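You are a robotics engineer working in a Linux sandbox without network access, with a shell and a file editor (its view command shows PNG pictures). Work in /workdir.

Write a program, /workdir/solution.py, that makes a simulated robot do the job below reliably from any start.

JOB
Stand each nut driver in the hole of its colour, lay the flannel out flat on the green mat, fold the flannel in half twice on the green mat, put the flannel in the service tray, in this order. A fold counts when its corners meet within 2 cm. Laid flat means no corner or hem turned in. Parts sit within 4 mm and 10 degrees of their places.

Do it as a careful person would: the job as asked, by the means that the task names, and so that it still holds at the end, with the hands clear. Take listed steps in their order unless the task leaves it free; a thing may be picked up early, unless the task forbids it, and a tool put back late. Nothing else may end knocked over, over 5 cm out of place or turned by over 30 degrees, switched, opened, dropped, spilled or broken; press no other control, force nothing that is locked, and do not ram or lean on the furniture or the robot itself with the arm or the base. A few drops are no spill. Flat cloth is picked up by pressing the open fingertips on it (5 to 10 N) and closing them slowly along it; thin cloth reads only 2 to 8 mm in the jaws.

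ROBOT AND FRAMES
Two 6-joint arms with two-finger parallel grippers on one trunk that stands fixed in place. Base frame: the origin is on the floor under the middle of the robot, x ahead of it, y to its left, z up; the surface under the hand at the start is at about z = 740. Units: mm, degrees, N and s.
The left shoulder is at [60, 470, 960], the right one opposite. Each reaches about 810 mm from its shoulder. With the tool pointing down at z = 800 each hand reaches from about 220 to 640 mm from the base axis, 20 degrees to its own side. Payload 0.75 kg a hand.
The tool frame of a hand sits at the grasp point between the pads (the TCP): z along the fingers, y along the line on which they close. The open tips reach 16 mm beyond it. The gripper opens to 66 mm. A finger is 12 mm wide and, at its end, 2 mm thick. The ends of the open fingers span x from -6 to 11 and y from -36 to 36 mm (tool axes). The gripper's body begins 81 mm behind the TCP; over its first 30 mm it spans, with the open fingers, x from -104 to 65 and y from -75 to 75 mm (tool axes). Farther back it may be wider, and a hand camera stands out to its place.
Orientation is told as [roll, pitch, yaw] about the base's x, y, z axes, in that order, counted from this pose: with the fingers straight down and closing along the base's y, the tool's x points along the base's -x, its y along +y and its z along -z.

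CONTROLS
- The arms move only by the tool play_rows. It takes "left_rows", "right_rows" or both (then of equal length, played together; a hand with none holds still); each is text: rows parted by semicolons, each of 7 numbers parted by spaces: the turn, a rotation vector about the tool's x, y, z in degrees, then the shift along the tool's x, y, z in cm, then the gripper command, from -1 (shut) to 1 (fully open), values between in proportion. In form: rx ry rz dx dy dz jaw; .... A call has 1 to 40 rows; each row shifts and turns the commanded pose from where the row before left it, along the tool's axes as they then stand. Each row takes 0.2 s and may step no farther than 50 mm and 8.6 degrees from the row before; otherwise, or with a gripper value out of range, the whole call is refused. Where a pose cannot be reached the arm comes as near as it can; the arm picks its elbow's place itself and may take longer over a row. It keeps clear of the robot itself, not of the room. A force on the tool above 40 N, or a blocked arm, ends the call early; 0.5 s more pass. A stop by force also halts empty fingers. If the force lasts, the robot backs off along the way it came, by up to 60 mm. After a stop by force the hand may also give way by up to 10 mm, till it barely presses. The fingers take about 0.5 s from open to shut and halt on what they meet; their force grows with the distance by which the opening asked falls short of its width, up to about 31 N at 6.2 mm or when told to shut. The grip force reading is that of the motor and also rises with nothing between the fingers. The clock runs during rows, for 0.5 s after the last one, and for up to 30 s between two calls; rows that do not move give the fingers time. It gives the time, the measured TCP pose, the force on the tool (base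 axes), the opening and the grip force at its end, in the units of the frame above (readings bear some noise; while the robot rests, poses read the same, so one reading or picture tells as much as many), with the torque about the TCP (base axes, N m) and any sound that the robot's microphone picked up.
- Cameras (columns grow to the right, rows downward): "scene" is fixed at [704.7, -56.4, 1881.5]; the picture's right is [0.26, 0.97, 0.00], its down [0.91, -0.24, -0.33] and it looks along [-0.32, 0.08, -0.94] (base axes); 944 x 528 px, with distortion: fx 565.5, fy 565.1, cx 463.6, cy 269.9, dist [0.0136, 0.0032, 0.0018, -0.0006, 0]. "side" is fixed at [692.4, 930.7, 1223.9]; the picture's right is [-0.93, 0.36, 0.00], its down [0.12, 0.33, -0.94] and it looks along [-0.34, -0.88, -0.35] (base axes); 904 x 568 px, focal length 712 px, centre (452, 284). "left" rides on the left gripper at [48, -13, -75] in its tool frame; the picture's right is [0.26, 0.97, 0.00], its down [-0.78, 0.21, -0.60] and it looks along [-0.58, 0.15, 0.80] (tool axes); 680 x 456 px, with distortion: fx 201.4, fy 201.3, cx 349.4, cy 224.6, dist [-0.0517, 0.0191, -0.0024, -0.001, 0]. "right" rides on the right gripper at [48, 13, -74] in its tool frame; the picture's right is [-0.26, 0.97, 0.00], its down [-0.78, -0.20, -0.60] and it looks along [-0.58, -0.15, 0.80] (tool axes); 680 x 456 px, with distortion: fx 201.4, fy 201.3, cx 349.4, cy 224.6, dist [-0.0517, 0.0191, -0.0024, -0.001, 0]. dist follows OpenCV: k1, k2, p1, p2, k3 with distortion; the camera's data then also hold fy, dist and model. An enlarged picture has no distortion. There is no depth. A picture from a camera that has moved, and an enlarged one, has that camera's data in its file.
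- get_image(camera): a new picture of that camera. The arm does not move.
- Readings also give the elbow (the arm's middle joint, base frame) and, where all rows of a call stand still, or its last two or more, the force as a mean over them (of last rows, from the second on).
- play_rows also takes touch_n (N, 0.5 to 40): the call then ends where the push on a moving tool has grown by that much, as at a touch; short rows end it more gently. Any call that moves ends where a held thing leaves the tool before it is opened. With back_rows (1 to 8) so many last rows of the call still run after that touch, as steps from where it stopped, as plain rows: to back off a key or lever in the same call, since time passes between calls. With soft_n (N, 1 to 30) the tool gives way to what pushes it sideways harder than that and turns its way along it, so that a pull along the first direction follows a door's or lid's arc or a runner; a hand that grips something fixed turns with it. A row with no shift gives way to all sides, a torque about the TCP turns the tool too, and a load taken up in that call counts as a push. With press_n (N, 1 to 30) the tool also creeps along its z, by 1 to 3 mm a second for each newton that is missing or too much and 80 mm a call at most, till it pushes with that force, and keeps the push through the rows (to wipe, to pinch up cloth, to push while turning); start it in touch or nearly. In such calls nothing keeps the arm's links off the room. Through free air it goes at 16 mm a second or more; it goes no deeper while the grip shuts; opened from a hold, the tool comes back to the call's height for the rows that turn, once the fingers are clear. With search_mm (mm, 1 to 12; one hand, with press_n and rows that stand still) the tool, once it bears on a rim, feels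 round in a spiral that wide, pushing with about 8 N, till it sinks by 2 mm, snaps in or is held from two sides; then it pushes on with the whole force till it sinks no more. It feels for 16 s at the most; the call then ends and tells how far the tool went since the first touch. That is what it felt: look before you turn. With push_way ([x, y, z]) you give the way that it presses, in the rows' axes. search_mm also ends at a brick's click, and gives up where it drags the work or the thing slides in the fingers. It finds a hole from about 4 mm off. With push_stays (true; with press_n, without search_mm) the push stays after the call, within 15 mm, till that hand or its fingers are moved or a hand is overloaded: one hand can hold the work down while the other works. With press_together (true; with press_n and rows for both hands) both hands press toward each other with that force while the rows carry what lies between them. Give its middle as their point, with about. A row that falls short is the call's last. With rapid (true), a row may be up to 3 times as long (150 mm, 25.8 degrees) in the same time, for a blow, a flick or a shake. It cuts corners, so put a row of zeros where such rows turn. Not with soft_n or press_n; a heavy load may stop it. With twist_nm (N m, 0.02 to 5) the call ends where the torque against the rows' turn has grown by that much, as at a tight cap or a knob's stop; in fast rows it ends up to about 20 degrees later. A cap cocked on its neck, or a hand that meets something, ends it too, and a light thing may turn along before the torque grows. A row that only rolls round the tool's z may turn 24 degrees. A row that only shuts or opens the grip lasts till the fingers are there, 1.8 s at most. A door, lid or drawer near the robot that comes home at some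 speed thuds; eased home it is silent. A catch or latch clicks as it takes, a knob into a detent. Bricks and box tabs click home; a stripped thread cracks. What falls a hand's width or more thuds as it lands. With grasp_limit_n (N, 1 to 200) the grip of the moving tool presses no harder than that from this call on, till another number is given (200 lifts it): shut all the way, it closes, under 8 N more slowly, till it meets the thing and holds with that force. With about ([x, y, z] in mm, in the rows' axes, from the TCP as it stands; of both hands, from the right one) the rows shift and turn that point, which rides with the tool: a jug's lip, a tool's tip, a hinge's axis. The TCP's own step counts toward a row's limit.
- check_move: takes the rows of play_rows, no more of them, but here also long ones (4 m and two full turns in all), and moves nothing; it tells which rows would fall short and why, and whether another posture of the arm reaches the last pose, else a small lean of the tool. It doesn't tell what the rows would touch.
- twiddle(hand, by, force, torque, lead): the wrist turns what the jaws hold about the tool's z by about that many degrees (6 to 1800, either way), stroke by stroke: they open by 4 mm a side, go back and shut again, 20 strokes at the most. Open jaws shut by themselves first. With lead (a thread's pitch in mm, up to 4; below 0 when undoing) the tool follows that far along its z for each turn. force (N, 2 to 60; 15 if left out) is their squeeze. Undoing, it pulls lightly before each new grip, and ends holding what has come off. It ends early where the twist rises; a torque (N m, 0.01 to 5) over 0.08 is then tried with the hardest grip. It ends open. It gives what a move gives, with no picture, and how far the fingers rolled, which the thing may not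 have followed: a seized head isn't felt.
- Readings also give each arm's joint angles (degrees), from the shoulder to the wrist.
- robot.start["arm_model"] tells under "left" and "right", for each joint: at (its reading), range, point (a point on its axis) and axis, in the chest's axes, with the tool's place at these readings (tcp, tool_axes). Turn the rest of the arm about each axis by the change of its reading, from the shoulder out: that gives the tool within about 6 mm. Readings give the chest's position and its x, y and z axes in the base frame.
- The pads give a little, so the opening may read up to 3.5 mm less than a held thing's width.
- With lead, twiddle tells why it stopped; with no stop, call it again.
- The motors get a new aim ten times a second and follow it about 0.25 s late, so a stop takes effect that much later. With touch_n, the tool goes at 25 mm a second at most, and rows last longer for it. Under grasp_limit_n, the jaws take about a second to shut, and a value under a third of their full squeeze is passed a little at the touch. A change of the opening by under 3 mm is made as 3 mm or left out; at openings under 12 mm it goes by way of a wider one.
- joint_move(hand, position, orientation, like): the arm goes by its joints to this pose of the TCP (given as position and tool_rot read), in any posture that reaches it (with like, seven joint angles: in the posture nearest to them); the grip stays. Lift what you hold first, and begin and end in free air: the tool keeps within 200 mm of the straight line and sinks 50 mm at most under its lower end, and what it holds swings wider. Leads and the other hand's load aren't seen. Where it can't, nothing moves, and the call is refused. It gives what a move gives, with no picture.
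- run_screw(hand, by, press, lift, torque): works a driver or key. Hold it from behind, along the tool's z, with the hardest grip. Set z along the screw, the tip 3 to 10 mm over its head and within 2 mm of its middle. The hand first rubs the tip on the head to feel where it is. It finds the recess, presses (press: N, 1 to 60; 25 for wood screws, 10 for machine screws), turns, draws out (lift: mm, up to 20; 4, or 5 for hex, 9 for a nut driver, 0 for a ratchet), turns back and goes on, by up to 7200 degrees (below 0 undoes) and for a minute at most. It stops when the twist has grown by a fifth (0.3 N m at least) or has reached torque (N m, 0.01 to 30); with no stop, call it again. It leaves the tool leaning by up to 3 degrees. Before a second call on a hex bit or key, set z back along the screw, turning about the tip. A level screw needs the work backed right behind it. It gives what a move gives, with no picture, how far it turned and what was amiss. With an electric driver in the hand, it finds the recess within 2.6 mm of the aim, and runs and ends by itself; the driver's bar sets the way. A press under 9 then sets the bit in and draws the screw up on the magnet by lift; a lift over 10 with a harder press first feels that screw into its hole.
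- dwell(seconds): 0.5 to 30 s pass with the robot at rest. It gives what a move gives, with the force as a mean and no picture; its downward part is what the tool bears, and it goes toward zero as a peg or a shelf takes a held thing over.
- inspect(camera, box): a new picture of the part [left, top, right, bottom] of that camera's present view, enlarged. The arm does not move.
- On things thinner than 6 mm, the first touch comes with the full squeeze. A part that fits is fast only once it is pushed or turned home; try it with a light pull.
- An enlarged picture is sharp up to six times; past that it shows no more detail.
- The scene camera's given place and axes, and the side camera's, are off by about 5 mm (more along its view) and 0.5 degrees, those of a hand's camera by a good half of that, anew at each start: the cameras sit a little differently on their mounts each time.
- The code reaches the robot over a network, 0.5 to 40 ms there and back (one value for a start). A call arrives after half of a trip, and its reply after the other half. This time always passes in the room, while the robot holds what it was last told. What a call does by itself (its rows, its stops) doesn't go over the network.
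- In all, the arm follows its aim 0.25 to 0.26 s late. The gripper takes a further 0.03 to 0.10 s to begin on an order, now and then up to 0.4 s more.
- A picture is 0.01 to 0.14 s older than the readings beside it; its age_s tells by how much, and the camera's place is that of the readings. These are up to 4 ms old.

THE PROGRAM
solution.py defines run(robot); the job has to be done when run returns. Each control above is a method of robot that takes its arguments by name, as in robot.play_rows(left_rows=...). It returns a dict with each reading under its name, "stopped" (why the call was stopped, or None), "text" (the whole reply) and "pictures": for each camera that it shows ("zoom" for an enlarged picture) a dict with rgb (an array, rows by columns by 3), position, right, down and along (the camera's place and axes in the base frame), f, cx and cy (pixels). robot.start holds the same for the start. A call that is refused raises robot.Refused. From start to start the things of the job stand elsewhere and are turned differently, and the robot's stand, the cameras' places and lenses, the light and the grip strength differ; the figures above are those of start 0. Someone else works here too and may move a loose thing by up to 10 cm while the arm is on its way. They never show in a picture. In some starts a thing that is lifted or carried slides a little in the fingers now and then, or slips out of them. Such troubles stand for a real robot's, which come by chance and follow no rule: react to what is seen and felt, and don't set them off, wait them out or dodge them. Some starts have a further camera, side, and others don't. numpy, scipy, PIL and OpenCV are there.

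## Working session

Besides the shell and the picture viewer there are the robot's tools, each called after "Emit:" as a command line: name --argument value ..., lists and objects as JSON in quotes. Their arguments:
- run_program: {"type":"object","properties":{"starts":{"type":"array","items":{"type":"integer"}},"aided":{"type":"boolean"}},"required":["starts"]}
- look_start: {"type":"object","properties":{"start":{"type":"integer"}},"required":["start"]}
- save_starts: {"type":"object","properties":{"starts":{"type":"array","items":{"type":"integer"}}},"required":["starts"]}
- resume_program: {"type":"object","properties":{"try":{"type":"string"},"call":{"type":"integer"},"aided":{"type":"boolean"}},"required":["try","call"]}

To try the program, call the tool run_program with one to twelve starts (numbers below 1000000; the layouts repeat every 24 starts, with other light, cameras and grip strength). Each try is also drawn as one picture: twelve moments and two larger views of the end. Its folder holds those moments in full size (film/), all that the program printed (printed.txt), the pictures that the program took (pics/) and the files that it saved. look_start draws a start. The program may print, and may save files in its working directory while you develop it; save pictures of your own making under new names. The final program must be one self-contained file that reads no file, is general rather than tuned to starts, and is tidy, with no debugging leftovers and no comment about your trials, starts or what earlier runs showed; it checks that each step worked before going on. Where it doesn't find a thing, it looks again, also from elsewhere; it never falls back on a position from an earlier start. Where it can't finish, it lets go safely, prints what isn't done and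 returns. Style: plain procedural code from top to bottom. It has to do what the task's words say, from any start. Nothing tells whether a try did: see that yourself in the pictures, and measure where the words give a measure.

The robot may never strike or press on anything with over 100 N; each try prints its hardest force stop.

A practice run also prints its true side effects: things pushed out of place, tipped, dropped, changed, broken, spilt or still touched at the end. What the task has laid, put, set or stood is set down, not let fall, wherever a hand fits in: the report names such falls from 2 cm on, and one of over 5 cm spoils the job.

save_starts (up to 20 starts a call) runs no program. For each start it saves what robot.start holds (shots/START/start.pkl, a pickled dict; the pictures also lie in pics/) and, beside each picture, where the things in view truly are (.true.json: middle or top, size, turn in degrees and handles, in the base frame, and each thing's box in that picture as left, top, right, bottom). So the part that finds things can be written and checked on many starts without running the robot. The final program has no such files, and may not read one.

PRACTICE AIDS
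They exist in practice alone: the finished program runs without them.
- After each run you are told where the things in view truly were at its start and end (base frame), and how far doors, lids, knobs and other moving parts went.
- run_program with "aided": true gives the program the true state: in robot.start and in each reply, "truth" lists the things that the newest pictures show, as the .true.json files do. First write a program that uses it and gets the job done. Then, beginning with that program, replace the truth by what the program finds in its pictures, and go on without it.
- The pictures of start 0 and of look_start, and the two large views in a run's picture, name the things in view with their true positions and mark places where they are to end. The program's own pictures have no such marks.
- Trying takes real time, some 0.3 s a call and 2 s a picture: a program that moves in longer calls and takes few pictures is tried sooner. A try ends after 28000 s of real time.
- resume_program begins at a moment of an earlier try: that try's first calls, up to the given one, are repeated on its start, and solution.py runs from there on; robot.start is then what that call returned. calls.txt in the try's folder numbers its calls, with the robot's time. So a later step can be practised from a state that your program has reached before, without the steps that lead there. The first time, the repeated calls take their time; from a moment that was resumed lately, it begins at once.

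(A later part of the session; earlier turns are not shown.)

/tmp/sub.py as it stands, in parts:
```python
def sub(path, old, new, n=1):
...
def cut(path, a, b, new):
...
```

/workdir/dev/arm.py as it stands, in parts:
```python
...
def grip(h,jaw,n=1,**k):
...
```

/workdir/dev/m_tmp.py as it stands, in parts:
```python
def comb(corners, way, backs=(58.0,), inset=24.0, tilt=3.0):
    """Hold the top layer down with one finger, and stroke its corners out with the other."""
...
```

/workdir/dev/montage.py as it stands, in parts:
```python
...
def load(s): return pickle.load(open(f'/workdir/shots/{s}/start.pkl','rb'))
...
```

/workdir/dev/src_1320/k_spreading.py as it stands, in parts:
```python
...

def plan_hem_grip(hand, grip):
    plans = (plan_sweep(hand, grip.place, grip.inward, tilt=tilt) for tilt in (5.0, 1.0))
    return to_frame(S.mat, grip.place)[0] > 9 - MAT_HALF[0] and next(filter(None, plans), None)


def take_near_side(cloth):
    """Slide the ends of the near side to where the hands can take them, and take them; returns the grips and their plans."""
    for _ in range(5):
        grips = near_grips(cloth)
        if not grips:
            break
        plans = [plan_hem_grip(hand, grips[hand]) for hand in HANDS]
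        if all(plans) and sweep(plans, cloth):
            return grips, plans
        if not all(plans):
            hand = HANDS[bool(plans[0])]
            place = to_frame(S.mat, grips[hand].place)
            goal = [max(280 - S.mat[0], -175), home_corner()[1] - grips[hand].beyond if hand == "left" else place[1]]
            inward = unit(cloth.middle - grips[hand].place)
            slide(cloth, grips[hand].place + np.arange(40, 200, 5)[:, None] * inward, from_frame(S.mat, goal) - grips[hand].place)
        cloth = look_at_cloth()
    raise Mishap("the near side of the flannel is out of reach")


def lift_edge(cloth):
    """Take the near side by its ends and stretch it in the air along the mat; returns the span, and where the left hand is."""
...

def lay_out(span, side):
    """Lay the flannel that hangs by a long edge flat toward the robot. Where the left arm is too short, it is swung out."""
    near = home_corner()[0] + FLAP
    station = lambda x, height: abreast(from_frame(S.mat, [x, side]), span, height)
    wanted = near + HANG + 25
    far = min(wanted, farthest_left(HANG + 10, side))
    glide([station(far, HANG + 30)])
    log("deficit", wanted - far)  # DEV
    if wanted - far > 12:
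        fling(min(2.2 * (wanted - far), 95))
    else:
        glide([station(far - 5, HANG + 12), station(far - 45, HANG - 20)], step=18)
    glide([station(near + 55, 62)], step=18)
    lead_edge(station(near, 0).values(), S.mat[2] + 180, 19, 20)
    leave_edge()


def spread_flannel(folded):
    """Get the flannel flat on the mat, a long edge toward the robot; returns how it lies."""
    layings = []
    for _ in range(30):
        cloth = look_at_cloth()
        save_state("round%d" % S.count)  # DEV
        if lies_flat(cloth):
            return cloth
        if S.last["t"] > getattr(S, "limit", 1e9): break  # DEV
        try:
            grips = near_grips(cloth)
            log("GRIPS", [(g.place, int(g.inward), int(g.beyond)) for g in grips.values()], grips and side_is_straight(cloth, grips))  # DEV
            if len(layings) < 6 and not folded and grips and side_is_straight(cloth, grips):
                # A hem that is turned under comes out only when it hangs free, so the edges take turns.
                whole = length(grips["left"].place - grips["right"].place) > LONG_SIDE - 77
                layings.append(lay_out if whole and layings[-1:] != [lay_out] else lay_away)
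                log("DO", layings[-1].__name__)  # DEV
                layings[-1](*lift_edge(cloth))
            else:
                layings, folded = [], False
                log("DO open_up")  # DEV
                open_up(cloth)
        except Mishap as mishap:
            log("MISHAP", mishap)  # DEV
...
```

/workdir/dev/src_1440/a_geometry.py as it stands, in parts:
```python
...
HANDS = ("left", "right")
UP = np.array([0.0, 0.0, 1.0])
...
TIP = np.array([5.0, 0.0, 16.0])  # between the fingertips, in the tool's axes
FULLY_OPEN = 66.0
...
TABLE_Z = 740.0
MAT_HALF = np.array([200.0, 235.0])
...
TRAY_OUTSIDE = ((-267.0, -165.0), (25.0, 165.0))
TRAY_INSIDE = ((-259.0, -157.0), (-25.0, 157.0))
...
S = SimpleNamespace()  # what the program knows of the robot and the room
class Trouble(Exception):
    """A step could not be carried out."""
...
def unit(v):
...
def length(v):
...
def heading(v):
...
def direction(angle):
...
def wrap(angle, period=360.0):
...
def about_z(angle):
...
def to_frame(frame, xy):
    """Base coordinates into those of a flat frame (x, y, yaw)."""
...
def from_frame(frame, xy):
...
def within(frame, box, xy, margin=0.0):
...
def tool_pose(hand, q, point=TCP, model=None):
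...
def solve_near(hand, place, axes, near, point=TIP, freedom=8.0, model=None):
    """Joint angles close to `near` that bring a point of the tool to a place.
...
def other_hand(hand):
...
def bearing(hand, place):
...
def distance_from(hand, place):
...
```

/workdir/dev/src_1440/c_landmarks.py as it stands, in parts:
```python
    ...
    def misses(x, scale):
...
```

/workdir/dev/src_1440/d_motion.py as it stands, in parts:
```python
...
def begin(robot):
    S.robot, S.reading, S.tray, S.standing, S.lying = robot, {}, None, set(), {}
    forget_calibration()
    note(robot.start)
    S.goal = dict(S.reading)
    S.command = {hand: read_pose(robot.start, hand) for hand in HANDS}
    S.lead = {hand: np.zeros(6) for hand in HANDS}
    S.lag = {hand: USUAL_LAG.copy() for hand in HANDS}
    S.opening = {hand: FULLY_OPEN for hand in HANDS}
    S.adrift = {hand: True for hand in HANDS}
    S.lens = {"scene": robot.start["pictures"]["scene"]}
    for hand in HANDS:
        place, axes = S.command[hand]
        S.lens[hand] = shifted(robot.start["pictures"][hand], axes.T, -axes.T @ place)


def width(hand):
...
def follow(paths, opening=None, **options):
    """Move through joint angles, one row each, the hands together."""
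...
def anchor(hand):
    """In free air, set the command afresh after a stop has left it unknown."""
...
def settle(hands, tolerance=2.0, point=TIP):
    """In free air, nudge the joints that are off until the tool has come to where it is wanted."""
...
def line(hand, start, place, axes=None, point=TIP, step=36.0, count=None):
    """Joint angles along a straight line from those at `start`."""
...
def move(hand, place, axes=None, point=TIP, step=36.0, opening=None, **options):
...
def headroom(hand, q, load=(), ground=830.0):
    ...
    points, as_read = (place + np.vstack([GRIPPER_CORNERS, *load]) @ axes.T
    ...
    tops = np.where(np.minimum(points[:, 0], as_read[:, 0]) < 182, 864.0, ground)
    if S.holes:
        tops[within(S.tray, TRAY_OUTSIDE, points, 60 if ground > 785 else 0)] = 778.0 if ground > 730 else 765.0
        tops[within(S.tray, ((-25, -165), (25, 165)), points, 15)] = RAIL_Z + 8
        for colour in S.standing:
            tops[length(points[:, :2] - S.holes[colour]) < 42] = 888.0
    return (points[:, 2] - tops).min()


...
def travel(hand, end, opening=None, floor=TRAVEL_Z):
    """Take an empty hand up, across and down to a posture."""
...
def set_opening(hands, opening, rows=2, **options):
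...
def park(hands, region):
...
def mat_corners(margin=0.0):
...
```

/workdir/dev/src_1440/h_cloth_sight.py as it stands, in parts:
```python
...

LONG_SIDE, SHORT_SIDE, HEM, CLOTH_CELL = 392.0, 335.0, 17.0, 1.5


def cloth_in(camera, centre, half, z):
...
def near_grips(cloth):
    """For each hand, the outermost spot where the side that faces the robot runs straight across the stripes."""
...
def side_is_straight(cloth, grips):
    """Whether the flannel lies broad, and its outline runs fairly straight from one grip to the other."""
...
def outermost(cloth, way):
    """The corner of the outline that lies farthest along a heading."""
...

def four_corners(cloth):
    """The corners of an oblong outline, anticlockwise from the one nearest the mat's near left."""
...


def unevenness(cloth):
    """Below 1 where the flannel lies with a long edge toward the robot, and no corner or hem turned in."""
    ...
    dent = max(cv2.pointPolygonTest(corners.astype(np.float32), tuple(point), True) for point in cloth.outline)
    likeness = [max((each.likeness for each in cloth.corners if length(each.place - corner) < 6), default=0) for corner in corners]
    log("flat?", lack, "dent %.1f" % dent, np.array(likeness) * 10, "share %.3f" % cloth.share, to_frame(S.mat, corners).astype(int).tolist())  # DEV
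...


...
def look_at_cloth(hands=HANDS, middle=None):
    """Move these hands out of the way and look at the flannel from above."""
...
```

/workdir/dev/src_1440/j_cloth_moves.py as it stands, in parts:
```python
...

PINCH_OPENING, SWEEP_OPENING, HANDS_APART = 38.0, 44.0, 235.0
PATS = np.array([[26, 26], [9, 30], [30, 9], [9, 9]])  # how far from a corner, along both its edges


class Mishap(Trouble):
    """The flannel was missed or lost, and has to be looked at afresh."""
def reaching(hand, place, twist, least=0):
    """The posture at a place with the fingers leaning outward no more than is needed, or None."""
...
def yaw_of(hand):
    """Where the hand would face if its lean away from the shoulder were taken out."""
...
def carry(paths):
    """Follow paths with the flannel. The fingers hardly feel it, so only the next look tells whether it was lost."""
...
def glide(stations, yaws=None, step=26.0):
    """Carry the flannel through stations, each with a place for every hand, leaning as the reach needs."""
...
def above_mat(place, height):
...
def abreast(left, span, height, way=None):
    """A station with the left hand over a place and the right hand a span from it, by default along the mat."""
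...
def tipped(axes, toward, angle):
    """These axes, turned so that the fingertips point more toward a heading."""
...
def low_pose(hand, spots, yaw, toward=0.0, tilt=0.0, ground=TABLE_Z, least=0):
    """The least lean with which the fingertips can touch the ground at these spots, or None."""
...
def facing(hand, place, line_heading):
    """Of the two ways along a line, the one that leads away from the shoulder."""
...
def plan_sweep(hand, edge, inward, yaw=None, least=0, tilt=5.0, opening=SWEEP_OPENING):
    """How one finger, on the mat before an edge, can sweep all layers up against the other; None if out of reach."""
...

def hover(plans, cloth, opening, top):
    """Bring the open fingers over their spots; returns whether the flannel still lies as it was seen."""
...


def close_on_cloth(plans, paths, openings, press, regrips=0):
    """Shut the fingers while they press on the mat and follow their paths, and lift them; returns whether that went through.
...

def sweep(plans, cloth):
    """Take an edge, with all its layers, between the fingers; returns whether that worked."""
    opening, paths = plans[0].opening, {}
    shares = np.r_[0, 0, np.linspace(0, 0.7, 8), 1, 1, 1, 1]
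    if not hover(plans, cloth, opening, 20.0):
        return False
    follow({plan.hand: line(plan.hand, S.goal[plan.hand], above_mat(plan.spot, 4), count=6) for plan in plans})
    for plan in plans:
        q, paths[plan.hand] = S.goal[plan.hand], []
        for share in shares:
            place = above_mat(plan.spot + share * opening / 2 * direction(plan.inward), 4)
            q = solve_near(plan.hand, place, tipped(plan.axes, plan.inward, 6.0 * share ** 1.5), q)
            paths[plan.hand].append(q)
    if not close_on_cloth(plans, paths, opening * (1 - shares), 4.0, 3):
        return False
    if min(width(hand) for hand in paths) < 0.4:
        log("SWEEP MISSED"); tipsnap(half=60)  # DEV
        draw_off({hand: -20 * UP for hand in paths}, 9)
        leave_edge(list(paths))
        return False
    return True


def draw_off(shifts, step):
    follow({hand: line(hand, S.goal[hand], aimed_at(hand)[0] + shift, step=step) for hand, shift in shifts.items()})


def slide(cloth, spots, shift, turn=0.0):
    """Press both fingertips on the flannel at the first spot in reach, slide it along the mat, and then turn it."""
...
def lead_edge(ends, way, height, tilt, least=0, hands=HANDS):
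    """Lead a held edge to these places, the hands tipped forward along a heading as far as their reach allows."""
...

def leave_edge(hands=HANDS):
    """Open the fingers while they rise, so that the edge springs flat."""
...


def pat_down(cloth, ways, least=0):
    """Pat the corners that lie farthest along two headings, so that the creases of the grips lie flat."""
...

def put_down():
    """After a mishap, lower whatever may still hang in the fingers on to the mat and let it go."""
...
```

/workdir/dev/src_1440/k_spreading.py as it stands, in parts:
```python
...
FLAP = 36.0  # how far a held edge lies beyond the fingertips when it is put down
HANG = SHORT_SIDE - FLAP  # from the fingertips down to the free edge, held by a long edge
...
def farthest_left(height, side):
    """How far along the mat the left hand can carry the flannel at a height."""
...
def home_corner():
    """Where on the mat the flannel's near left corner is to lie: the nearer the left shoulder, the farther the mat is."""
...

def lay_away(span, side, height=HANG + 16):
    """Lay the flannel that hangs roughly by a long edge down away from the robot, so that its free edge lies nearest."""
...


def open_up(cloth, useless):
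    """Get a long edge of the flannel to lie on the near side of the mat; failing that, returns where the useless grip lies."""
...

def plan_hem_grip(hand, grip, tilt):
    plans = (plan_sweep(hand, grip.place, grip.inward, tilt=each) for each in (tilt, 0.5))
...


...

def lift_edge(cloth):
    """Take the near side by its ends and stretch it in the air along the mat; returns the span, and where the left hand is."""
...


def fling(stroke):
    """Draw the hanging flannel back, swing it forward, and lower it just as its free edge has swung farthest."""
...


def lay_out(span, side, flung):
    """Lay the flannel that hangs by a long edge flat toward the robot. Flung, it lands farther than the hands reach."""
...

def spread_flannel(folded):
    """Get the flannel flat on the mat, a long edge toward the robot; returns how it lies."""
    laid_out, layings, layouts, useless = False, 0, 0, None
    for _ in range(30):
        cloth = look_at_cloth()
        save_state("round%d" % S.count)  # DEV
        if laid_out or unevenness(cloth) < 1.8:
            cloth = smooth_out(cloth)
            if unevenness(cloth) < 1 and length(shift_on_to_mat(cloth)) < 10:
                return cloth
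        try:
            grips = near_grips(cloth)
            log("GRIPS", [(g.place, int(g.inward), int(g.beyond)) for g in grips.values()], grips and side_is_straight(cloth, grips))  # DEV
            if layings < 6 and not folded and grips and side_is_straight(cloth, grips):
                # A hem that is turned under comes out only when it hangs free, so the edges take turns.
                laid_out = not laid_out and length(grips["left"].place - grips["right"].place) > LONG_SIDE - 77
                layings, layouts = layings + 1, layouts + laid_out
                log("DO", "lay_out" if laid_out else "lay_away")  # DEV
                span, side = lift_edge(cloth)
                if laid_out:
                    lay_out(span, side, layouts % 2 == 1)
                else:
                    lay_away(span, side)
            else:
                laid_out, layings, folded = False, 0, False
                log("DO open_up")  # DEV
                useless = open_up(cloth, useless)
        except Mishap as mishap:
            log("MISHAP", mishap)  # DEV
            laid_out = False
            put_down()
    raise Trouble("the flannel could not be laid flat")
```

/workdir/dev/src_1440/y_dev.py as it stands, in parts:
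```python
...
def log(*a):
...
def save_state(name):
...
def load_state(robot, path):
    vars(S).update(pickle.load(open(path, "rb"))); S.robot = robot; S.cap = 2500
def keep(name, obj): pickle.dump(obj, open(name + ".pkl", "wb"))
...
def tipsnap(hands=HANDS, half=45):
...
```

```bash
cd /workdir; for r in 094 095 096 097 098 099; do echo "== $r"; grep -a "^GAPS\|^END\|^strip end\|^slide\|^FOLDED\|^HELD\|^comb" runs/${r}_start5/log.txt | cut -c1-150; done
```

```text
== 094
HELD sweep [(2.2, 31), (2.2, 31)]
GAPS1 lowered [-37, -35, 19] [-24, 11, 42] 3d 54
GAPS1 released [-39, -29, 3] [-2, -5, 17] 3d 49
comb [('left', 16), ('right', 0)]
GAPS1 combing [16, -33, 0] [17, -5, 0] 3d 37
GAPS1 combed [27, -26, 2] [18, -3, 0] 3d 38
GAPS1 patted [25, -25, 0] [20, -3, 0] 3d 35
FOLDED? [400.9 172.3 371.7 166.5] [171.9 165.8] share 0.514
strip end [[-164.9 -179.1]
GAPS1 slid [25, -25, 0] [20, -3, 0] 3d 35
slide [ -27.  -117.3] -0.8632491570540992 ('right', array([ 456.2, -153.6]), 0)
strip end [[-174.6 -292.7]
GAPS1 slid [26, -25, 0] [-15, -7, 7] 3d 36
slide [ -7.5 -18. ] -2.1145554721129542 ('right', array([ 435.1, -352.4]), 0)
strip end [[-186.2 -262.6]
GAPS1 slid [27, -24, 0] [-19, 1, 1] 3d 36
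slide [  2.4 -33.7] -1.4434653044164065 ('right', array([ 426.2, -320.7]), 0)
strip end [[-187.8 -263.3]
GAPS1 slid [26, -25, 0] [-21, 8, 5] 3d 36
slide [  3.2 -34.6] -0.3941336854757935 ('right', array([ 427.5, -318.9]), 0)
HELD fold 59.7 0.0
GAPS2 held [220, -48, 139] [246, -22, 139] [25, 16, 21] 3d 283 xy 247
== 095
END [[-181.5 -286.8]
HELD fold 2.4 31.9
GAPS2 held [-390, -1, 13] [-400, -18, 7] [-26, -25, 0] 3d 400 xy 400
GAPS2 released [-140, -12, 9] [-124, -28, 14] [-20, -29, 0] 3d 141 xy 141
== 096
END [[-181.20131119837401, -286.3983230038887], [-14.293366874132674, -280.85412590638833]] -88.56698635233946
HELD fold 2.2 31.3
GAPS2 held [370, -10, 17] [396, 15, 17] [3, 21, 11] 3d 396 xy 396
GAPS2 released [-13, 7, 13] [-1, -12, 17] [-21, -26, 0] 3d 37 xy 35
== 097
END [[-181.20131119837401, -286.3983230038887], [-14.293366874132674, -280.85412590638833]] -88.56698635233946
HELD fold 2.1 30.9
GAPS2 held [370, -10, 20] [396, 15, 20] [5, 22, 8] 3d 396 xy 396
GAPS2 released [-9, 6, 11] [12, -11, 9] [-22, -27, 0] 3d 38 xy 37
== 098
END [[-181.20131119837401, -286.3983230038887], [-14.293366874132674, -280.85412590638833]] -88.56698635233946
HELD fold 2.5 31.0
GAPS2 held [362, -10, 30] [387, 16, 29] [3, 28, 4] 3d 388 xy 387
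GAPS2 released [-103, 64, 5] [13, -10, 12] [-21, -26, 0] 3d 138 xy 138
== 099
slide [-0.2  8. ] 0.0 ('right', array([ 430.4, -165.8]), 0)
END [[-203.77336481483758, -282.4784797994751], [-36.80210544963067, -285.5766318288012]] -91.53248751834076
END bite 25.925520867064563
HELD fold 2.4 32.0
GAPS2 held [376, -8, 16] [401, 19, 15] [4, 18, 11] 3d 401 xy 401
GAPS2 released [-11, 4, 12] [-3, -17, 15] [-17, -28, 0] 3d 35 xy 33
```

```bash
cd /workdir; cp -r src dev/src_1515; cat dev/sub.py; grep -n "least\|home_corner\|pat_down\|lead_edge\|PATS" src/*.py | grep -v least_squares | cut -c1-170; python3 - <<'E'
import pickle
exec(open('/workdir/dev/lib.py').read())
d=pickle.load(open('/workdir/runs/093_start76/flat.pkl','rb'))
print(d['mat'],d['tray'], to_frame(d['mat'], from_frame(d['tray'], np.array([[-142,-157],[-142,-165],[-142,0]]))))
E
grep -an "GAPS2 wall" -B8 -A40 runs/093_start76/log.txt | cut -c1-220 | grep -av "pic c" | head -60
```

```text
def sub(path, old, new, n=1):
    path = "/workdir/src/" + path + ".py" if "/" not in path else path
    s = open(path).read()
    assert s.count(old) >= 1, (path, old)
    assert n is None or s.count(old) == n, (path, old, s.count(old))
    open(path, "w").write(s.replace(old, new))
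def cut(path, a, b, new):
    path = "/workdir/src/" + path + ".py"
    s = open(path).read(); i = s.index(a); j = s.index(b, i) if b else len(s)
    open(path, "w").write(s[:i] + new + s[j:])
src/f_drivers.py:5:# The hue of each handle, its tolerance and the least strength of the colour.
src/f_drivers.py:20:    hue, tolerance, least = HUES[colour]
src/f_drivers.py:22:            & (strength > least) & ((look - ground)[..., :2] @ direction(hue) > 0.18) & (look[..., 2] > 1.6))
src/f_drivers.py:195:def grips(driver, leans, rolls, least_room):
src/f_drivers.py:205:                    if room > least_room:
src/j_cloth_moves.py:4:PATS = np.array([[26, 26], [9, 30], [30, 9], [9, 9]])  # how far from a corner, along both its edges
src/j_cloth_moves.py:11:def reaching(hand, place, twist, least=0):
src/j_cloth_moves.py:13:    for lean in range(least, 100, 2):
src/j_cloth_moves.py:114:def low_pose(hand, spots, yaw, toward=0.0, tilt=0.0, ground=TABLE_Z, least=0):
src/j_cloth_moves.py:115:    """The least lean with which the fingertips can touch the ground at these spots, or None."""
src/j_cloth_moves.py:117:    for lean in range(least, 50, 4):
src/j_cloth_moves.py:148:def plan_sweep(hand, edge, inward, yaw=None, least=0, tilt=5.0, opening=SWEEP_OPENING):
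src/j_cloth_moves.py:151:    plan = low_pose(hand, spots, facing(hand, edge, inward + 90) if yaw is None else yaw, inward, tilt, least=least)
src/j_cloth_moves.py:248:def lead_edge(ends, way, height, tilt, least=0, hands=HANDS):
src/j_cloth_moves.py:253:        options = (low_pose(hand, [end[:2]], yaw, way + 180, less, TABLE_Z + height + 2, least) for less in range(tilt, -41, -5))
src/j_cloth_moves.py:267:def pat_down(cloth, ways, least=0):
src/j_cloth_moves.py:271:        spots = outermost(cloth, way) - PATS @ [direction(way - 45), direction(way + 45)]
src/j_cloth_moves.py:272:        path = [reaching(hand, above_mat(spots[0], -4), 0, least)]
src/k_spreading.py:126:def home_corner():
src/k_spreading.py:151:    end = abreast(from_frame(S.mat, [-100, home_corner()[1] - 35]), 290, 390)
src/k_spreading.py:156:    lay_away(span, home_corner()[1] - 18 + min(span - 382, 0), HANG)
src/k_spreading.py:180:            goal = [max(280 - S.mat[0], -175), home_corner()[1] - grips[hand].beyond if hand == "left" else place[1]]
src/k_spreading.py:190:    side = home_corner()[1] - grips["left"].beyond
src/k_spreading.py:206:    far = min(home_corner()[0] + FLAP + run, farthest_left(HANG + 25, side))
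src/k_spreading.py:216:    lead_edge(station(near, 0).values(), S.mat[2] + 180, 19, 20)
src/k_spreading.py:221:    """The least shift that brings the spread flannel wholly on to the mat. Its near edge may hang over the table's."""
src/k_spreading.py:238:        pat_down(cloth, (S.mat[2] + 135, S.mat[2] + 225))
src/l_folding.py:48:    lead_edge((held + ends) / 2, S.mat[2], 0.6 * height, 0, fold.lean)
src/l_folding.py:50:        lead_edge(ends, S.mat[2], height, 0, fold.lean)
src/l_folding.py:86:        lead_edge(ends - (flaps + short) * direction(way), way, height, tilt, fold.lean)
src/l_folding.py:111:    pat_down(cloth, (way + 45, way - 45), fold.lean)
src/m_stowing.py:66:            lead_edge([from_frame(S.tray, [lane, y])], way, height, tilt, hands=["left"])
[489.9 -80.9  -0.2] [585.4 329.4  -0.2] [[-48.1 253.5]
 [-48.1 245.5]
 [-48.3 410.5]]
1004-TIPS [-83 113   1] [3.8]
1005-[2279 1219.0] n10  | r [ 387.  -322.9  796.5] e[ 1.5 -0.8  1.5] q[ 23  18 117   3  43  39] F[-6 -3  1] w3.4 g28 
1006-[2285 1220.9] n7  | r [ 436.1 -323.   795.8] e[ 0.6 -0.7  0.8] q[ 21  25 105   1  49 -10] F[-7 -1  1] w3.4 g29 
1007-[2293 1222.7] n6  | r [ 482.9 -293.   796.1] e[-2.8 -0.5  1.1] q[ 23  33  91   2  55 -43] F[-8 -4  1] w3.4 g29 
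1008-[2304 1224.4] n6  | r [ 508.5 -232.5  793.1] e[-2.4  0.1 -1.9] q[ 28  41  76   2  62 -78] F[-9 -5  1] w3.4 g28 
1009-[2313 1226.3] n7  | r [ 498.8 -147.1  792.9] e[-2.5  0.5 -2.1] q[  36   48   63    2   68 -115] F[-9 -8  0] w3.4 g29 
1010-[2321 1228.2] n6  | r [470.4 -47.9 791.7] e[-1.3 -0.4 -3.3] q[  46   59   41    2   79 -136] F[-12 -12   0] w3.4 g29 
1011-[2336 1231.5] n14  | r [418.2 178.2 786.5] e[ -1.7  -6.6 -15.5] q[  61   67   38    1   30 -119] F[ -8 -16   4] w3.4 g29 
1012:GAPS2 wall [-50, -6, 4] [-43, -2, 7] [1, -2, 4] 3d 51 xy 51
1013-[2344 1233.2] n5  | r [417.7 178.3 791.7] e[ -2.2  -6.6 -22.3] q[  61   67   38    1   31 -119] F[ 6  9 -5] w64.4 g0 
1014-[2345 1234.3] n3  | r [419.3 181.2 829.1] e[ -0.6  -3.7 -14.9] q[  61   64   38    1   33 -119] F[ 5  8 -5] w64.4 g0 
1015-[2350 1241.0] n31  | r [ 245.3 -469.   990.5] e[-4.7  1.   0.5] q[ -1 -32 130   2  81   0] F[5 0 3] w64.4 g0 
1017-TRUTH [[508, 98, 751], [508, 53, 748], [509, 54, 745], [503, 104, 749]] {'top_z': 776.0, 'lies_open': 0.22}
1018-cloth share 0.22 [(341, 57, 96, 1.0), (510, 49, 94, 1.0), (511, 222, 103, 0.3), (343, 224, 99, 0.3)]
1019-PACKET [162.6 169.6 171.6 162.4]
1020-STATE packet169 t 1241.0
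1021-striped [ 1.6 13.   2.4 -3. ] depth 167.04920266605532
1022-FOLD AT [-66.1 322.7] 90.03828557251661
1023-GAPS2 look [-50, -6, 4] [-44, -1, 6] [1, -1, 3] 3d 51 xy 51
1024-[2358 1245.2] n16  | l [427.  241.2 788.8] e[1.8 1.6 4.9] q[ -6  37 114 -80  60  61] F[-6  1  4] w65.9 g0 
1025-[2359 1245.9] n1  | l [426.6 239.2 785.4] e[ 1.4 -0.3  1.4] q[ -6  38 114 -81  60  62] F[3 1 3] w65.9 g0 
1026-[2361 1247.5] n5  | l [428.3 199.  784.9] e[3.1 0.5 0.9] q[-12  38 112 -85  57  60] F[-6  2  4] w65.9 g0 
1028-TIPS [ 74 -95 -35] [65.9]
1029-[2367 1248.9] n4  | l [428.1 197.8 805.2] e[ 2.9 -0.8 -0.8] q[-13  35 112 -83  57  56] F[ 7 -1 -6] w65.9 g0 
1031-TIPS [ 74 -93 -56] [65.9]
1032-[2374 1251.5] n10  | l [428.1 217.6 784.8] e[2.8 1.6 0.8] q[-10  38 113 -84  59  61] F[ 1 -1  3] w0.0 g21 
1033-HELD fold 0.0 21.1
1034-GAPS2 held [-50, -6, 4] [-44, -1, 6] [1, -1, 3] 3d 51 xy 51
1036-TIPS [  74 -113  -35] [0.0]
1037-[2379 1252.9] n2  | l [426.8 217.8 784.6] e[1.6 1.7 0.6] q[-10  38 113 -83  59  61] F[-2  0  3] w65.9 g0 
1038-[2380 1254.2] n4  | l [427.7 251.2 806.7] e[2.5 1.6 0.8] q[ -5  34 114 -78  61  58] F[ 6 -1 -5] w65.9 g0 
1039-[2384 1258.0] n16  | l [246.6 467.2 994.3] e[-3.4 -2.8  4.3] q[  1 -32 129  -2  83   5] F[5 0 2] w65.9 g0 
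1041-TRUTH [[508, 98, 751], [508, 53, 748], [509, 54, 745], [503, 104, 749]] {'top_z': 776.0, 'lies_open': 0.22}
1042-cloth share 0.22 [(339, 58, 96, 1.0), (510, 49, 94, 1.0), (513, 221, 103, 0.3), (344, 227, 96, 0.3)]
1043-PACKET [164.6 171.1 171.6 164.2]
1044-STATE packet173 t 1258.0
1045-striped [ 1.3 13.   2.4 -3. ] depth 168.04023452965484
1046-FOLD AT [-65.  323.1] 89.47096567159039
1047-GAPS2 look [-50, -6, 4] [-44, -1, 6] [1, -1, 3] 3d 51 xy 51
1048-[2390 1261.9] n16  | l [427.7 240.7 786. ] e[1.5 0.7 2. ] q[ -6  38 113 -79  60  61] F[-5  1  4] w65.9 g0 
1049-[2391 1262.6] n1  | l [427.7 240.3 782.7] e[ 1.4  0.3 -1.3] q[ -6  38 113 -80  60  61] F[0 0 3] w65.9 g0 
1050-[2393 1264.2] n5  | l [426.1 199.  784.5] e[ 0.2 -0.   0.5] q[-12  39 111 -85  58  59] F[-4  1  3] w65.9 g0 
1052-TIPS [ 76 -94 -35] [65.9]
```

```bash
cd /workdir; cat > dev/e1515.py <<'E'
exec(open('/workdir/dev/sub.py').read())
# ---- sight
cut("h_cloth_sight", "def four_corners(cloth):", "def unevenness", '''def squareness(cloth):
    """The heading nearest to the mat's along which the sides of an oblong outline run."""
    sides = np.roll(cloth.outline, -10, 0) - cloth.outline
    return S.mat[2] + np.angle(np.sum(np.exp(4j * (np.arctan2(sides[:, 1], sides[:, 0]) - np.radians(S.mat[2])))), True) / 4


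def four_corners(cloth):
    """The corners of an outline, anticlockwise from the one nearest the mat's near left."""
    return np.array([outermost(cloth, squareness(cloth) + way) for way in DIAGONALS])


def oblong(cloth):
    """The same corners, but of the oblong that fits the sides best."""
    frame = np.array([0, 0, squareness(cloth)])
    local = to_frame(frame, cloth.outline)
    ways = unit(np.roll(local, -5, 0) - np.roll(local, 5, 0))
    near, right, far, left = (np.median(local[np.minimum(ways @ direction(way), 0.9) == min(np.max(ways @ direction(way)), 0.9), i % 2])
                              for i, way in enumerate((270, 0, 90, 180)))
    return from_frame(frame, [[near, left], [near, right], [far, right], [far, left]])


''')
sub("h_cloth_sight", "LONG_SIDE, SHORT_SIDE, HEM, CLOTH_CELL = 392.0, 335.0, 17.0, 1.5\n", "LONG_SIDE, SHORT_SIDE, HEM, CLOTH_CELL = 392.0, 335.0, 17.0, 1.5\nDIAGONALS = (135, 225, 315, 45)  # toward the near left, near right, far right and far left corner\n")
sub("h_cloth_sight", "length(each.place - corner) < 6), default=0)", "length(each.place - corner) < 10), default=0)")
sub("h_cloth_sight", ">= 900", ">= 1500"); sub("h_cloth_sight", "< 900", "< 1500")

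# ---- motion: the tray's floor is free where the fingertips are well inside
sub("d_motion", '''    if S.holes:
        tops[within(S.tray, TRAY_OUTSIDE, points, 60 if ground > 785 else 0)] = 778.0 if ground > 730 else 765.0
''', '''    if S.holes:
        if ground > 730:
            tops[within(S.tray, TRAY_OUTSIDE, points, 60 if ground > 785 else 0)] = 778.0
        elif not within(S.tray, TRAY_INSIDE, tool_pose(hand, q, TIP)[0], -45):
            tops[within(S.tray, TRAY_OUTSIDE, points)] = 765.0
''')

# ---- moves
sub("j_cloth_moves", "PINCH_OPENING, SWEEP_OPENING, HANDS_APART = 38.0, 44.0, 235.0\n", "PINCH_OPENING, SWEEP_OPENING, HANDS_APART = 38.0, 44.0, 235.0\nSWEEP_TILTS = (1.5, -1.0, 4.0, -3.0)  # a hand goes on to the next after a miss\n")
sub("j_cloth_moves", "def reaching(hand, place, twist, least=0):", "def reaching(hand, place, twist):")
sub("j_cloth_moves", "range(least, 100, 2)", "range(0, 100, 2)")
sub("j_cloth_moves", "ground=TABLE_Z, least=0):", "ground=TABLE_Z, most=48):")
sub("j_cloth_moves", "range(least, 50, 4)", "range(0, most + 1, 4)")
cut("j_cloth_moves", "def plan_sweep(", "def hover(", '''def plan_sweep(hand, edge, inward, yaw):
    """How one finger, on the mat before an edge, can sweep all layers up against the other; None if out of reach."""
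    spots = [edge + (share * SWEEP_OPENING - 6) * direction(inward) for share in (0.5, 1)]
    plan = low_pose(hand, spots, yaw, inward, SWEEP_TILTS[S.misses[hand] % len(SWEEP_TILTS)])
    if plan:
        plan.inward = inward
    return plan


''')
cut("j_cloth_moves", "def sweep(", "def draw_off(", '''def sweep(plans, cloth):
    """Take an edge, with all its layers, between the fingers; returns whether that worked."""
    shares, paths = np.r_[0, 0, np.linspace(0, 0.7, 8), 1, 1, 1, 1], {}
    if not hover(plans, cloth, SWEEP_OPENING, 20.0):
        return False
    follow({plan.hand: line(plan.hand, S.goal[plan.hand], above_mat(plan.spot, 4), count=6) for plan in plans})
    for plan in plans:
        q, paths[plan.hand] = S.goal[plan.hand], []
        for share in shares:
            place = above_mat(plan.spot + share * SWEEP_OPENING / 2 * direction(plan.inward), 4)
            q = solve_near(plan.hand, place, tipped(plan.axes, plan.inward, 6.0 * share ** 1.5), q)
            paths[plan.hand].append(q)
    if not close_on_cloth(plans, paths, SWEEP_OPENING * (1 - shares), 4.0, 3):
        return False
    empty = [hand for hand in HANDS if width(hand) < 0.4]
    for hand in empty:
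        S.misses[hand] += 1
    if empty:
        log("SWEEP MISSED", empty, S.misses); tipsnap(half=60)  # DEV
        draw_off({hand: -20 * UP for hand in HANDS}, 9)
        leave_edge()
    return not empty


''')
cut("j_cloth_moves", "def lead_edge(", "def leave_edge(", '''def lead_edge(ends, way, height, tilt, most=48):
    """Lead a held edge along a heading to each hand's place, the fingertips trailing by a tilt as far as the reach allows."""
    poses = {}
    for hand, end in ends.items():
        yaw = yaw_of(hand) + wrap(way + 90 - yaw_of(hand), 180)
        options = (low_pose(hand, [end[:2]], yaw, way + 180, less, TABLE_Z + height + 4, most) for less in range(tilt, -61, -5))
        pose = next(filter(None, options), None)
        poses[hand] = (above_mat(end, height), pose.axes if pose else None)
        log("lead edge", hand, to_frame(S.mat, end), height, tilt, pose and (pose.lean, int(np.degrees(np.arcsin(-pose.axes[:2, 2] @ direction(way))))))  # DEV
    count = max(len(line(hand, S.goal[hand], *poses[hand], step=14)) for hand in ends)
    carry({hand: line(hand, S.goal[hand], *poses[hand], count=count) for hand in ends})


''')
cut("j_cloth_moves", "def pat_down(", "def put_down(", '''def comb(hand, start, way, tilt=3.0):
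    """Hold the top layer down with one finger, and stroke what is turned in out with the other; returns whether that is in reach."""
    plan = low_pose(hand, [start, start + FULLY_OPEN / 2 * direction(way)], facing(hand, start, way + 90), way, tilt)
    log("comb", hand, to_frame(S.mat, start), way, plan and plan.lean)  # DEV
    if plan:
        travel(hand, line(hand, plan.posture, above_mat(start, 40))[-1], 0.0, TABLE_Z + 50)
        settle([hand], 2.0)
        move(hand, above_mat(start, 7), step=8)
        openings = np.r_[0, 0, np.linspace(0, FULLY_OPEN, 8), FULLY_OPEN]
        places = (above_mat(start + half * direction(way), 7 + half * np.radians(tilt)) for half in openings / 2)
        follow({hand: [line(hand, S.goal[hand], place)[-1] for place in places]}, openings, press_n=3.0, push_way=list(plan.axes.T @ -UP))
        draw_off({hand: 45 * UP}, 12)
        anchor(hand)
    return bool(plan)


def pat(spots):
    """With the shut fingertips, pat the spots given for each hand, so that creases lie flat."""
    paths = {}
    for hand, places in spots.items():
        options = (low_pose(hand, places, bearing(hand, places[0]), S.mat[2] + 180, tilt) for tilt in (0, 10, 20, 30))
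        plan = next(filter(None, options), None)
        log("pat", hand, len(places), plan and plan.lean)  # DEV
        if plan:
            path = [plan.posture]
            for place in places:
                for height in (32, 32, 20, 9, 0, -5, -5, 10, 24, 32):
                    path += line(hand, path[-1], above_mat(place, height), plan.axes)
            travel(hand, line(hand, plan.posture, above_mat(places[0], 32))[-1], 0.0, TABLE_Z + 100)
            paths[hand] = path[3:] + line(hand, path[-1], above_mat(places[-1], 70))
    if paths:
        settle(list(paths), 2.0)
        follow(paths)
        set_opening(list(paths), 30.0)


def round_corner(cloth, way):
    """Spots on the corner that lies farthest along a heading."""
    return outermost(cloth, way) - PATS @ [direction(way - 45), direction(way + 45)]


''')
sub("d_motion", "    S.adrift = {hand: True for hand in HANDS}\n", "    S.adrift = {hand: True for hand in HANDS}\n    S.misses = {hand: 0 for hand in HANDS}\n")
sub("y_dev", "S.robot = robot; S.cap = 2500", "S.robot = robot; S.cap = 2500; S.misses = getattr(S, 'misses', {h: 0 for h in HANDS})")

# ---- spreading
cut("k_spreading", "def home_corner():", "def lay_away(", '''def home_side():
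    """How far left on the mat the flannel is to lie: the more so, the farther the mat is from the left shoulder."""
    return np.interp(distance_from("left", S.mat), [720, 860], [196, 222])


def near_limit():
    """How near the robot an edge may lie on the mat and still be taken."""
    return max(-188.0, 238 - S.mat[0])


''')
sub("k_spreading", "home_corner()[1]", "home_side()", None)
cut("k_spreading", "def plan_hem_grip(", "def lift_edge(", '''def plan_hem_grip(hand, grip):
    on_mat = to_frame(S.mat, grip.place)[0] > 9 - MAT_HALF[0]
    return on_mat and plan_sweep(hand, grip.place, grip.inward, facing(hand, grip.place, grip.inward + 90))


def take_near_side(cloth):
    """Slide the ends of the near side to where the hands can take them, and take them; returns the grips and their plans."""
    for _ in range(6):
        grips = near_grips(cloth)
        if not grips:
            break
        plans = [plan_hem_grip(hand, grips[hand]) for hand in HANDS]
        if all(plans) and sweep(plans, cloth):
            return grips, plans
        if not all(plans):
            hand = HANDS[bool(plans[0])]
            place = to_frame(S.mat, grips[hand].place)
            goal = [max(280 - S.mat[0], -175), home_side() - grips[hand].beyond if hand == "left" else place[1]]
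            inward = unit(cloth.middle - grips[hand].place)
            slide(cloth, grips[hand].place + np.arange(40, 200, 5)[:, None] * inward, from_frame(S.mat, goal) - grips[hand].place)
        cloth = look_at_cloth()
    raise Mishap("the near side of the flannel is out of reach")


''')
cut("k_spreading", "def fling(", "def spread_flannel(", '''def lay_out(span, side):
    """Lay the flannel that hangs by a long edge flat toward the robot, till that edge falls open over the table's."""
    station = lambda x, height: abreast(from_frame(S.mat, [x, side]), span, height)
    run = HANG + 45
    far = min(near_limit() - 50 + FLAP + run, farthest_left(HANG + 25, side))
    near = max(far - run, 212 - S.mat[0])
    log("LAY OUT far %.0f near %.0f short %.0f" % (far, near, near - far + run))  # DEV
    glide([station(far, HANG + 44)])
    settle(HANDS, 5.0)
    glide([station(far - 5, HANG + 18), station(far - 45, HANG - 14)], step=18)
    glide([station(near + 55, 62)], step=18)
    lead_edge(station(near, 0), S.mat[2] + 180, 19, 0)
    leave_edge()


def shift_on_to_mat(cloth, depth):
    """The least shift that brings the flannel wholly on to the mat. Its near edge may hang over the table's."""
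    corners = to_frame(S.mat, four_corners(cloth))
    if corners[:2, 0].min() < -MAT_HALF[0] - 12:
        corners[:2, 0] = corners[2:, 0] - depth
    low, high = np.array([near_limit(), 3 - MAT_HALF[1]]), MAT_HALF - 3
    return about_z(S.mat[2])[:2, :2] @ np.clip(0, low - corners.min(0), high - corners.max(0))


def slide_on_to_mat(cloth, depth):
    """Slide the flannel that lies flat and this deep wholly on to the mat; returns how it then lies."""
    for _ in range(3):
        shift = shift_on_to_mat(cloth, depth)
        if length(shift) < 6:
            break
        slide(cloth, cloth.middle + np.arange(130, -1, -10)[:, None] * unit(shift), shift + 5 * unit(shift))
        cloth = look_at_cloth()
    return cloth


def smooth_out(cloth):
    """Slide the flannel that has been laid out on to the mat, and flatten its corners; returns how it then lies."""
    cloth = slide_on_to_mat(cloth, SHORT_SIDE)
    if cloth.share > 0.93 and unevenness(cloth) > 0.7:
        for corner, way in zip(oblong(cloth), squareness(cloth) + np.array(DIAGONALS)):
            lack = (corner - outermost(cloth, way)) @ direction(way)
            log("corner lack %.0f" % lack)  # DEV
            for hand in sorted(HANDS, key=lambda hand: distance_from(hand, corner)) if 10 < lack < 38 else ():
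                park([other_hand(hand)], mat_corners(10))
                if comb(hand, corner - (2 * lack + 18) * direction(way), way):
                    break
        cloth = look_at_cloth()
    if 0.7 < unevenness(cloth) < 1.8:
        pat({hand: round_corner(cloth, S.mat[2] + way) for hand, way in zip(HANDS, DIAGONALS)})
        cloth = look_at_cloth()
    return cloth


''')
cut("k_spreading", "def spread_flannel(", None, '''def spread_flannel(folded):
    """Get the flannel flat on the mat, a long edge toward the robot; returns how it lies."""
    laid_out, layings, useless = False, 0, None
    for _ in range(30):
        cloth = look_at_cloth()
        save_state("round%d" % S.count)  # DEV
        if laid_out and cloth.share > 0.7 or unevenness(cloth) < 1.8:
            cloth = smooth_out(cloth)
            if unevenness(cloth) < 1 and length(shift_on_to_mat(cloth, SHORT_SIDE)) < 10:
                return cloth
        try:
            grips = near_grips(cloth)
            log("GRIPS", [(g.place, int(g.inward), int(g.beyond)) for g in grips.values()], grips and side_is_straight(cloth, grips))  # DEV
            if layings < 5 and not folded and grips and side_is_straight(cloth, grips):
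                # A hem that is turned under comes out only when it hangs free, so the edges take turns.
                laid_out = not laid_out and length(grips["left"].place - grips["right"].place) > LONG_SIDE - 77
                layings += 1
                log("DO", "lay_out" if laid_out else "lay_away")  # DEV
                (lay_out if laid_out else lay_away)(*lift_edge(cloth))
            else:
                laid_out, layings, folded = False, 0, False
                log("DO open_up")  # DEV
                useless = open_up(cloth, useless)
        except Mishap as mishap:
            log("MISHAP", mishap)  # DEV
            laid_out = False
            put_down()
    raise Trouble("the flannel could not be laid flat")


''')
E
python3 dev/e1515.py && echo ok
```

```text
ok
```

```bash
cd /workdir; grep -a "^lead edge\|^TRUTH\|^GAPS1\|^beyond\|^cloth share\|^GRIP\|^TIPS" runs/094_start5/log.txt | head -60 | cut -c1-200
```

```text
TRUTH [[679, 49, 741], [692, -344, 741], [369, -361, 753], [369, 24, 741]] {'top_z': 756.0, 'lies_open': 0.96}
cloth share 0.98 [(364, -367, 82, 0.95), (690, -352, 106, 1.0), (682, 40, 98, 0.85), (359, 24, 98, 0.87)]
GRIP [('left', -87, 0, array([375.5,   0.9]), array([396.7,  -3.9, 740. ]), 2.4), ('right', 92, 0, array([ 379.9, -341.9]), array([ 407.3, -338.4,  742.1]), 2.2)]
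TIPS [0 6 0] [ 0 -3 25] [2.2, 2.2]
lead edge left [364.7  -2.1] 83.39999999999999 0 [  0.   0. -10.]
lead edge right [ 366.9 -341.3] 83.39999999999999 0 [  0.   0. -10.]
lead edge left [334.5  -1.8] 139.0 0 [  0.   0. -10.]
lead edge right [ 331.7 -341.1] 139.0 0 [  0.   0. -10.]
TRUTH [[552, 44, 741], [564, -345, 741], [335, -345, 904], [335, 4, 878]] {'top_z': 904.0, 'lies_open': 0.72}
cloth share 0.91 [(265, -359, 129, 0.0), (307, -389, 111, 0.53), (564, -352, 106, 1.0), (552, 38, 94, 0.95), (309, 35, 96, 0.91), (260, -18, 118, 0.21)]
beyond 42.122174524618465 139.0
lead edge left [334.5  -1.8] 181.12217452461846 0 [  0.   0. -10.]
lead edge right [ 331.7 -341.1] 181.12217452461846 0 [  0.   0. -10.]
TRUTH [[513, 43, 741], [527, -345, 741], [334, -346, 945], [335, 4, 918]] {'top_z': 945.0, 'lies_open': 0.59}
cloth share 0.87 [(241, -374, 121, 0.0), (286, -398, 133, 0.5), (526, -352, 108, 1.0), (514, 38, 95, 0.91), (287, 40, 92, 0.78), (237, -12, 111, 0.26)]
beyond 4.127287723719 181.12217452461846
lead edge left [343.9   3.7] 143.0 0 [  0.   0. -10.]
lead edge right [ 354.1 -335.5] 143.0 0 [  0.   0. -10.]
TRUTH [[514, 44, 741], [523, -345, 741], [357, -341, 909], [344, 7, 886]] {'top_z': 909.0, 'lies_open': 0.54}
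cloth share 0.71 [(287, -355, 120, 0.0), (333, -375, 120, 0.41), (522, -350, 106, 1.0), (516, 38, 96, 0.98), (316, 31, 41, 0.0), (269, -8, 114, 0.25)]
lead edge left [390.5   7.5] 110 0 [  0.   0. -10.]
lead edge right [ 395.7 -331.8] 110 0 [  0.   0. -10.]
TRUTH [[514, 44, 741], [523, -345, 741], [398, -335, 875], [392, 14, 852]] {'top_z': 875.0, 'lies_open': 0.51}
cloth share 0.51 [(347, -336, 128, 0.0), (395, -362, 143, 0.34), (522, -351, 106, 1.0), (517, 38, 98, 0.9), (389, 37, 90, 0.6), (338, -9, 111, 0.88)]
lead edge left [439.    7.9] 66 16 [-1.6 -2.8 -9.5]
lead edge right [ 443.3 -331.5] 66 0 [-1.7 -0.  -9.8]
lead edge left [471.    8.3] 30 36 [-2.7 -5.9 -7.6]
lead edge right [ 475.3 -331.1] 30 0 [-3.4 -0.  -9.4]
lead edge left [481.    8.4] 19 40 [-2.5 -6.5 -7.2]
lead edge right [ 485.3 -330.9] 19 0 [-3.4 -0.  -9.4]
GAPS1 lowered [-37, -35, 19] [-24, 11, 42] 3d 54
GAPS1 released [-39, -29, 3] [-2, -5, 17] 3d 49
GAPS1 combing [16, -33, 0] [17, -5, 0] 3d 37
TIPS [37  6 -3] [ 23 -15  -3] [65.7, 66.0]
GAPS1 combed [27, -26, 2] [18, -3, 0] 3d 38
TRUTH [[512, 47, 741], [521, -344, 741], [539, -347, 741], [539, 21, 743]] {'top_z': 757.0, 'lies_open': 0.51}
cloth share 0.51 [(368, -358, 88, 1.0), (536, -352, 88, 0.98), (536, 26, 109, 0.38), (513, 45, 135, 0.2), (366, 37, 95, 0.59)]
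TRUTH [[519, 44, 741], [527, -343, 741], [547, -346, 741], [544, 19, 741]] {'top_z': 757.0, 'lies_open': 0.52}
cloth share 0.51 [(372, -361, 91, 1.0), (544, -351, 90, 1.0), (542, 22, 116, 0.41), (515, 40, 133, 0.0), (372, 40, 93, 0.59)]
GAPS1 patted [25, -25, 0] [20, -3, 0] 3d 35
GAPS1 slid [25, -25, 0] [20, -3, 0] 3d 35
TRUTH [[490, -67, 741], [502, -449, 717], [517, -442, 710], [516, -92, 741]] {'top_z': 757.0, 'lies_open': 0.51}
cloth share 0.49 [(361, -474, 83, 0.95), (416, -453, 39, 0.2), (515, -440, 94, 0.3), (514, -89, 109, 0.43), (485, -71, 134, 0.0), (344, -73, 92, 0.47)]
GAPS1 slid [26, -25, 0] [-15, -7, 7] 3d 36
TRUTH [[485, -87, 741], [493, -435, 691], [512, -436, 690], [512, -111, 741]] {'top_z': 757.0, 'lies_open': 0.47}
cloth share 0.45 [(346, -444, 92, 0.3), (508, -439, 104, 0.3), (509, -109, 109, 0.43), (482, -92, 138, 0.0), (338, -95, 93, 0.49)]
GAPS1 slid [27, -24, 0] [-19, 1, 1] 3d 36
TRUTH [[490, -123, 741], [493, -427, 657], [514, -435, 652], [516, -148, 741]] {'top_z': 757.0, 'lies_open': 0.43}
cloth share 0.40 [(348, -445, 98, 1.0), (511, -438, 120, 0.34), (513, -144, 108, 0.44), (486, -128, 133, 0.0), (341, -136, 96, 0.49)]
GAPS1 slid [26, -25, 0] [-21, 8, 5] 3d 36
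TRUTH [[499, -162, 741], [499, -426, 618], [519, -434, 609], [526, -186, 741]] {'top_z': 757.0, 'lies_open': 0.38}
cloth share 0.35 [(357, -442, 98, 0.3), (518, -439, 100, 0.3), (523, -184, 108, 0.39), (499, -164, 134, 0.2), (348, -175, 95, 0.5)]
TIPS [  44    1 -113] [66.0]
TIPS [  40    7 -113] [66.0]
TIPS [  38   18 -110] [59.7]
```

```bash
cd /workdir; for s in 72 73 74 76 77 78 86 90; do echo "== $s"; awk '/STATE flat/{f=1} f' runs/093_start$s/log.txt | grep -a "^ROLL\|^GAPS1 \(lowered\|released\|patted\)\|^TIPS\|^beyond" | head -11 | cut -c1-100 | tr '\n' ';'; echo; done
```

```text
== 72
TIPS [ 0 24  1] [-11 -21   0] [2.3, 2.3];beyond 39.04619712548792 139.0;beyond 3.676575668359824 178.04619712548794;ROLL [152.5 179.8] [35. 35.];ROLL [149.5 173.4] [35. 19.];ROLL [147.1 171.2] [35.  4.];GAPS1 lowered [37, -7, 6] [-29, -2, 10] 3d 39;GAPS1 released [51, -4, 15] [36, 6, 2] 3d 53;GAPS1 patted [62, -2, 6] [-52, -3, 1] 3d 63;
== 73
TIPS [-9 20  0] [  2 -27   2] [2.4, 2.0];beyond 56.25223365437968 139.0;beyond 0.18649762059033037 195.25223365437967;ROLL [165.9 164.4] [35. 35.];GAPS1 lowered [-50, -17, 0] [-41, -9, 19] 3d 53;GAPS1 released [-3, -5, 10] [-9, -8, 12] 3d 17;GAPS1 patted [-1, -5, 9] [-5, -8, 5] 3d 11;TIPS [-7 22 -3] [  3 143  -8] [6.8, 4.8];beyond 71.90250595183261 167.0;beyond 5.891893838162202 238.9025059518326;ROLL [201.5 198.3] [33. 33.];
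== 74
TIPS [-10  28   0] [-10 -20  -1] [2.3, 2.3];beyond 52.31073973100082 139.0;beyond 1.373619949290653 191.3107397310008;ROLL [163.3 162.9] [35. 35.];GAPS1 lowered [40, 6, 11] [-44, 0, 9] 3d 45;GAPS1 released [-13, 0, 11] [-9, -1, 9] 3d 17;GAPS1 patted [-12, -1, 11] [-2, 0, 4] 3d 16;
== 76
TIPS [-2 26  1] [  0 -21   0] [2.3, 2.1];beyond 58.51447504273218 139.0;beyond 0.7558697023453114 197.5144750427322;ROLL [166.6 165.8] [35. 35.];GAPS1 lowered [-32, -7, 10] [-37, -1, 9] 3d 38;GAPS1 released [43, 2, 5] [-28, -2, 14] 3d 43;GAPS1 patted [2, -2, 4] [-1, -1, 2] 3d 5;TIPS [-20  29 -23] [ -4 158 -30] [0.0, 0.0];TIPS [-9 23 -5] [ 12 148 -12] [4.6, 0.0];TIPS [ 0 27 -1] [ 36 142  -6] [3.8, 0.0];TIPS [ 0 30 -4] [ 22 140 -10] [8.7, 7.6];
== 77
TIPS [-15  11   5] [-10 -18   0] [2.2, 2.4];beyond 58.66300836687631 139.0;beyond -0.6943510260854566 197.6630083668763;ROLL [168.3 162.7] [35. 35.];ROLL [168.5 161.4] [29. 35.];ROLL [168.4 161.2] [22.7 35. ];GAPS1 lowered [-33, -15, 11] [-39, -12, 20] 3d 45;GAPS1 released [3, -8, 18] [9, -3, 15] 3d 20;GAPS1 patted [7, -11, 12] [14, -3, 7] 3d 18;TIPS [-2 37 -7] [ -2 127 -26] [2.2, 3.4];beyond 71.41620219359058 167.0;
== 78
TIPS [-6 21  2] [ -9 -16   0] [2.2, 2.2];beyond 59.62434610239515 139.0;beyond -2.972606155587627 198.62434610239515;ROLL [153.3 169.4] [35. 35.];ROLL [152.7 169.5] [35. 27.];ROLL [151.1 169.3] [35.  18.9];GAPS1 lowered [-36, 2, 13] [-17, -5, 13] 3d 38;GAPS1 released [-27, 4, 5] [-33, -3, 5] 3d 34;GAPS1 patted [-32, 6, 6] [-44, -1, 2] 3d 44;
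== 86
TIPS [-5 23 -1] [  4 -17   5] [2.3, 2.5];beyond 76.07291314137404 139.0;beyond 0.48775375862166115 215.07291314137404;ROLL [165.1 165.1] [35. 35.];GAPS1 lowered [-42, -7, 9] [-34, 7, 22] 3d 44;GAPS1 released [-3, -4, 9] [-10, 6, 19] 3d 22;GAPS1 patted [1, -4, 4] [-4, 1, 11] 3d 12;
== 90
TIPS [-9 26  0] [-12 -16  -1] [2.6, 2.2];beyond 56.24630129541065 139.0;beyond 0.838776192159493 195.24630129541066;ROLL [161.5 168.2] [35. 35.];ROLL [161.7 168.2] [35.  29.2];ROLL [161.5 168.2] [35.  23.5];GAPS1 lowered [35, 5, 12] [-39, 3, 20] 3d 44;GAPS1 released [-8, 4, 6] [1, -2, 13] 3d 13;GAPS1 patted [-1, 3, 1] [3, -1, 7] 3d 8;TIPS [-3 25  1] [-5 -4 32] [2.6, 1.6];beyond 57.41971253711784 139.0;
```

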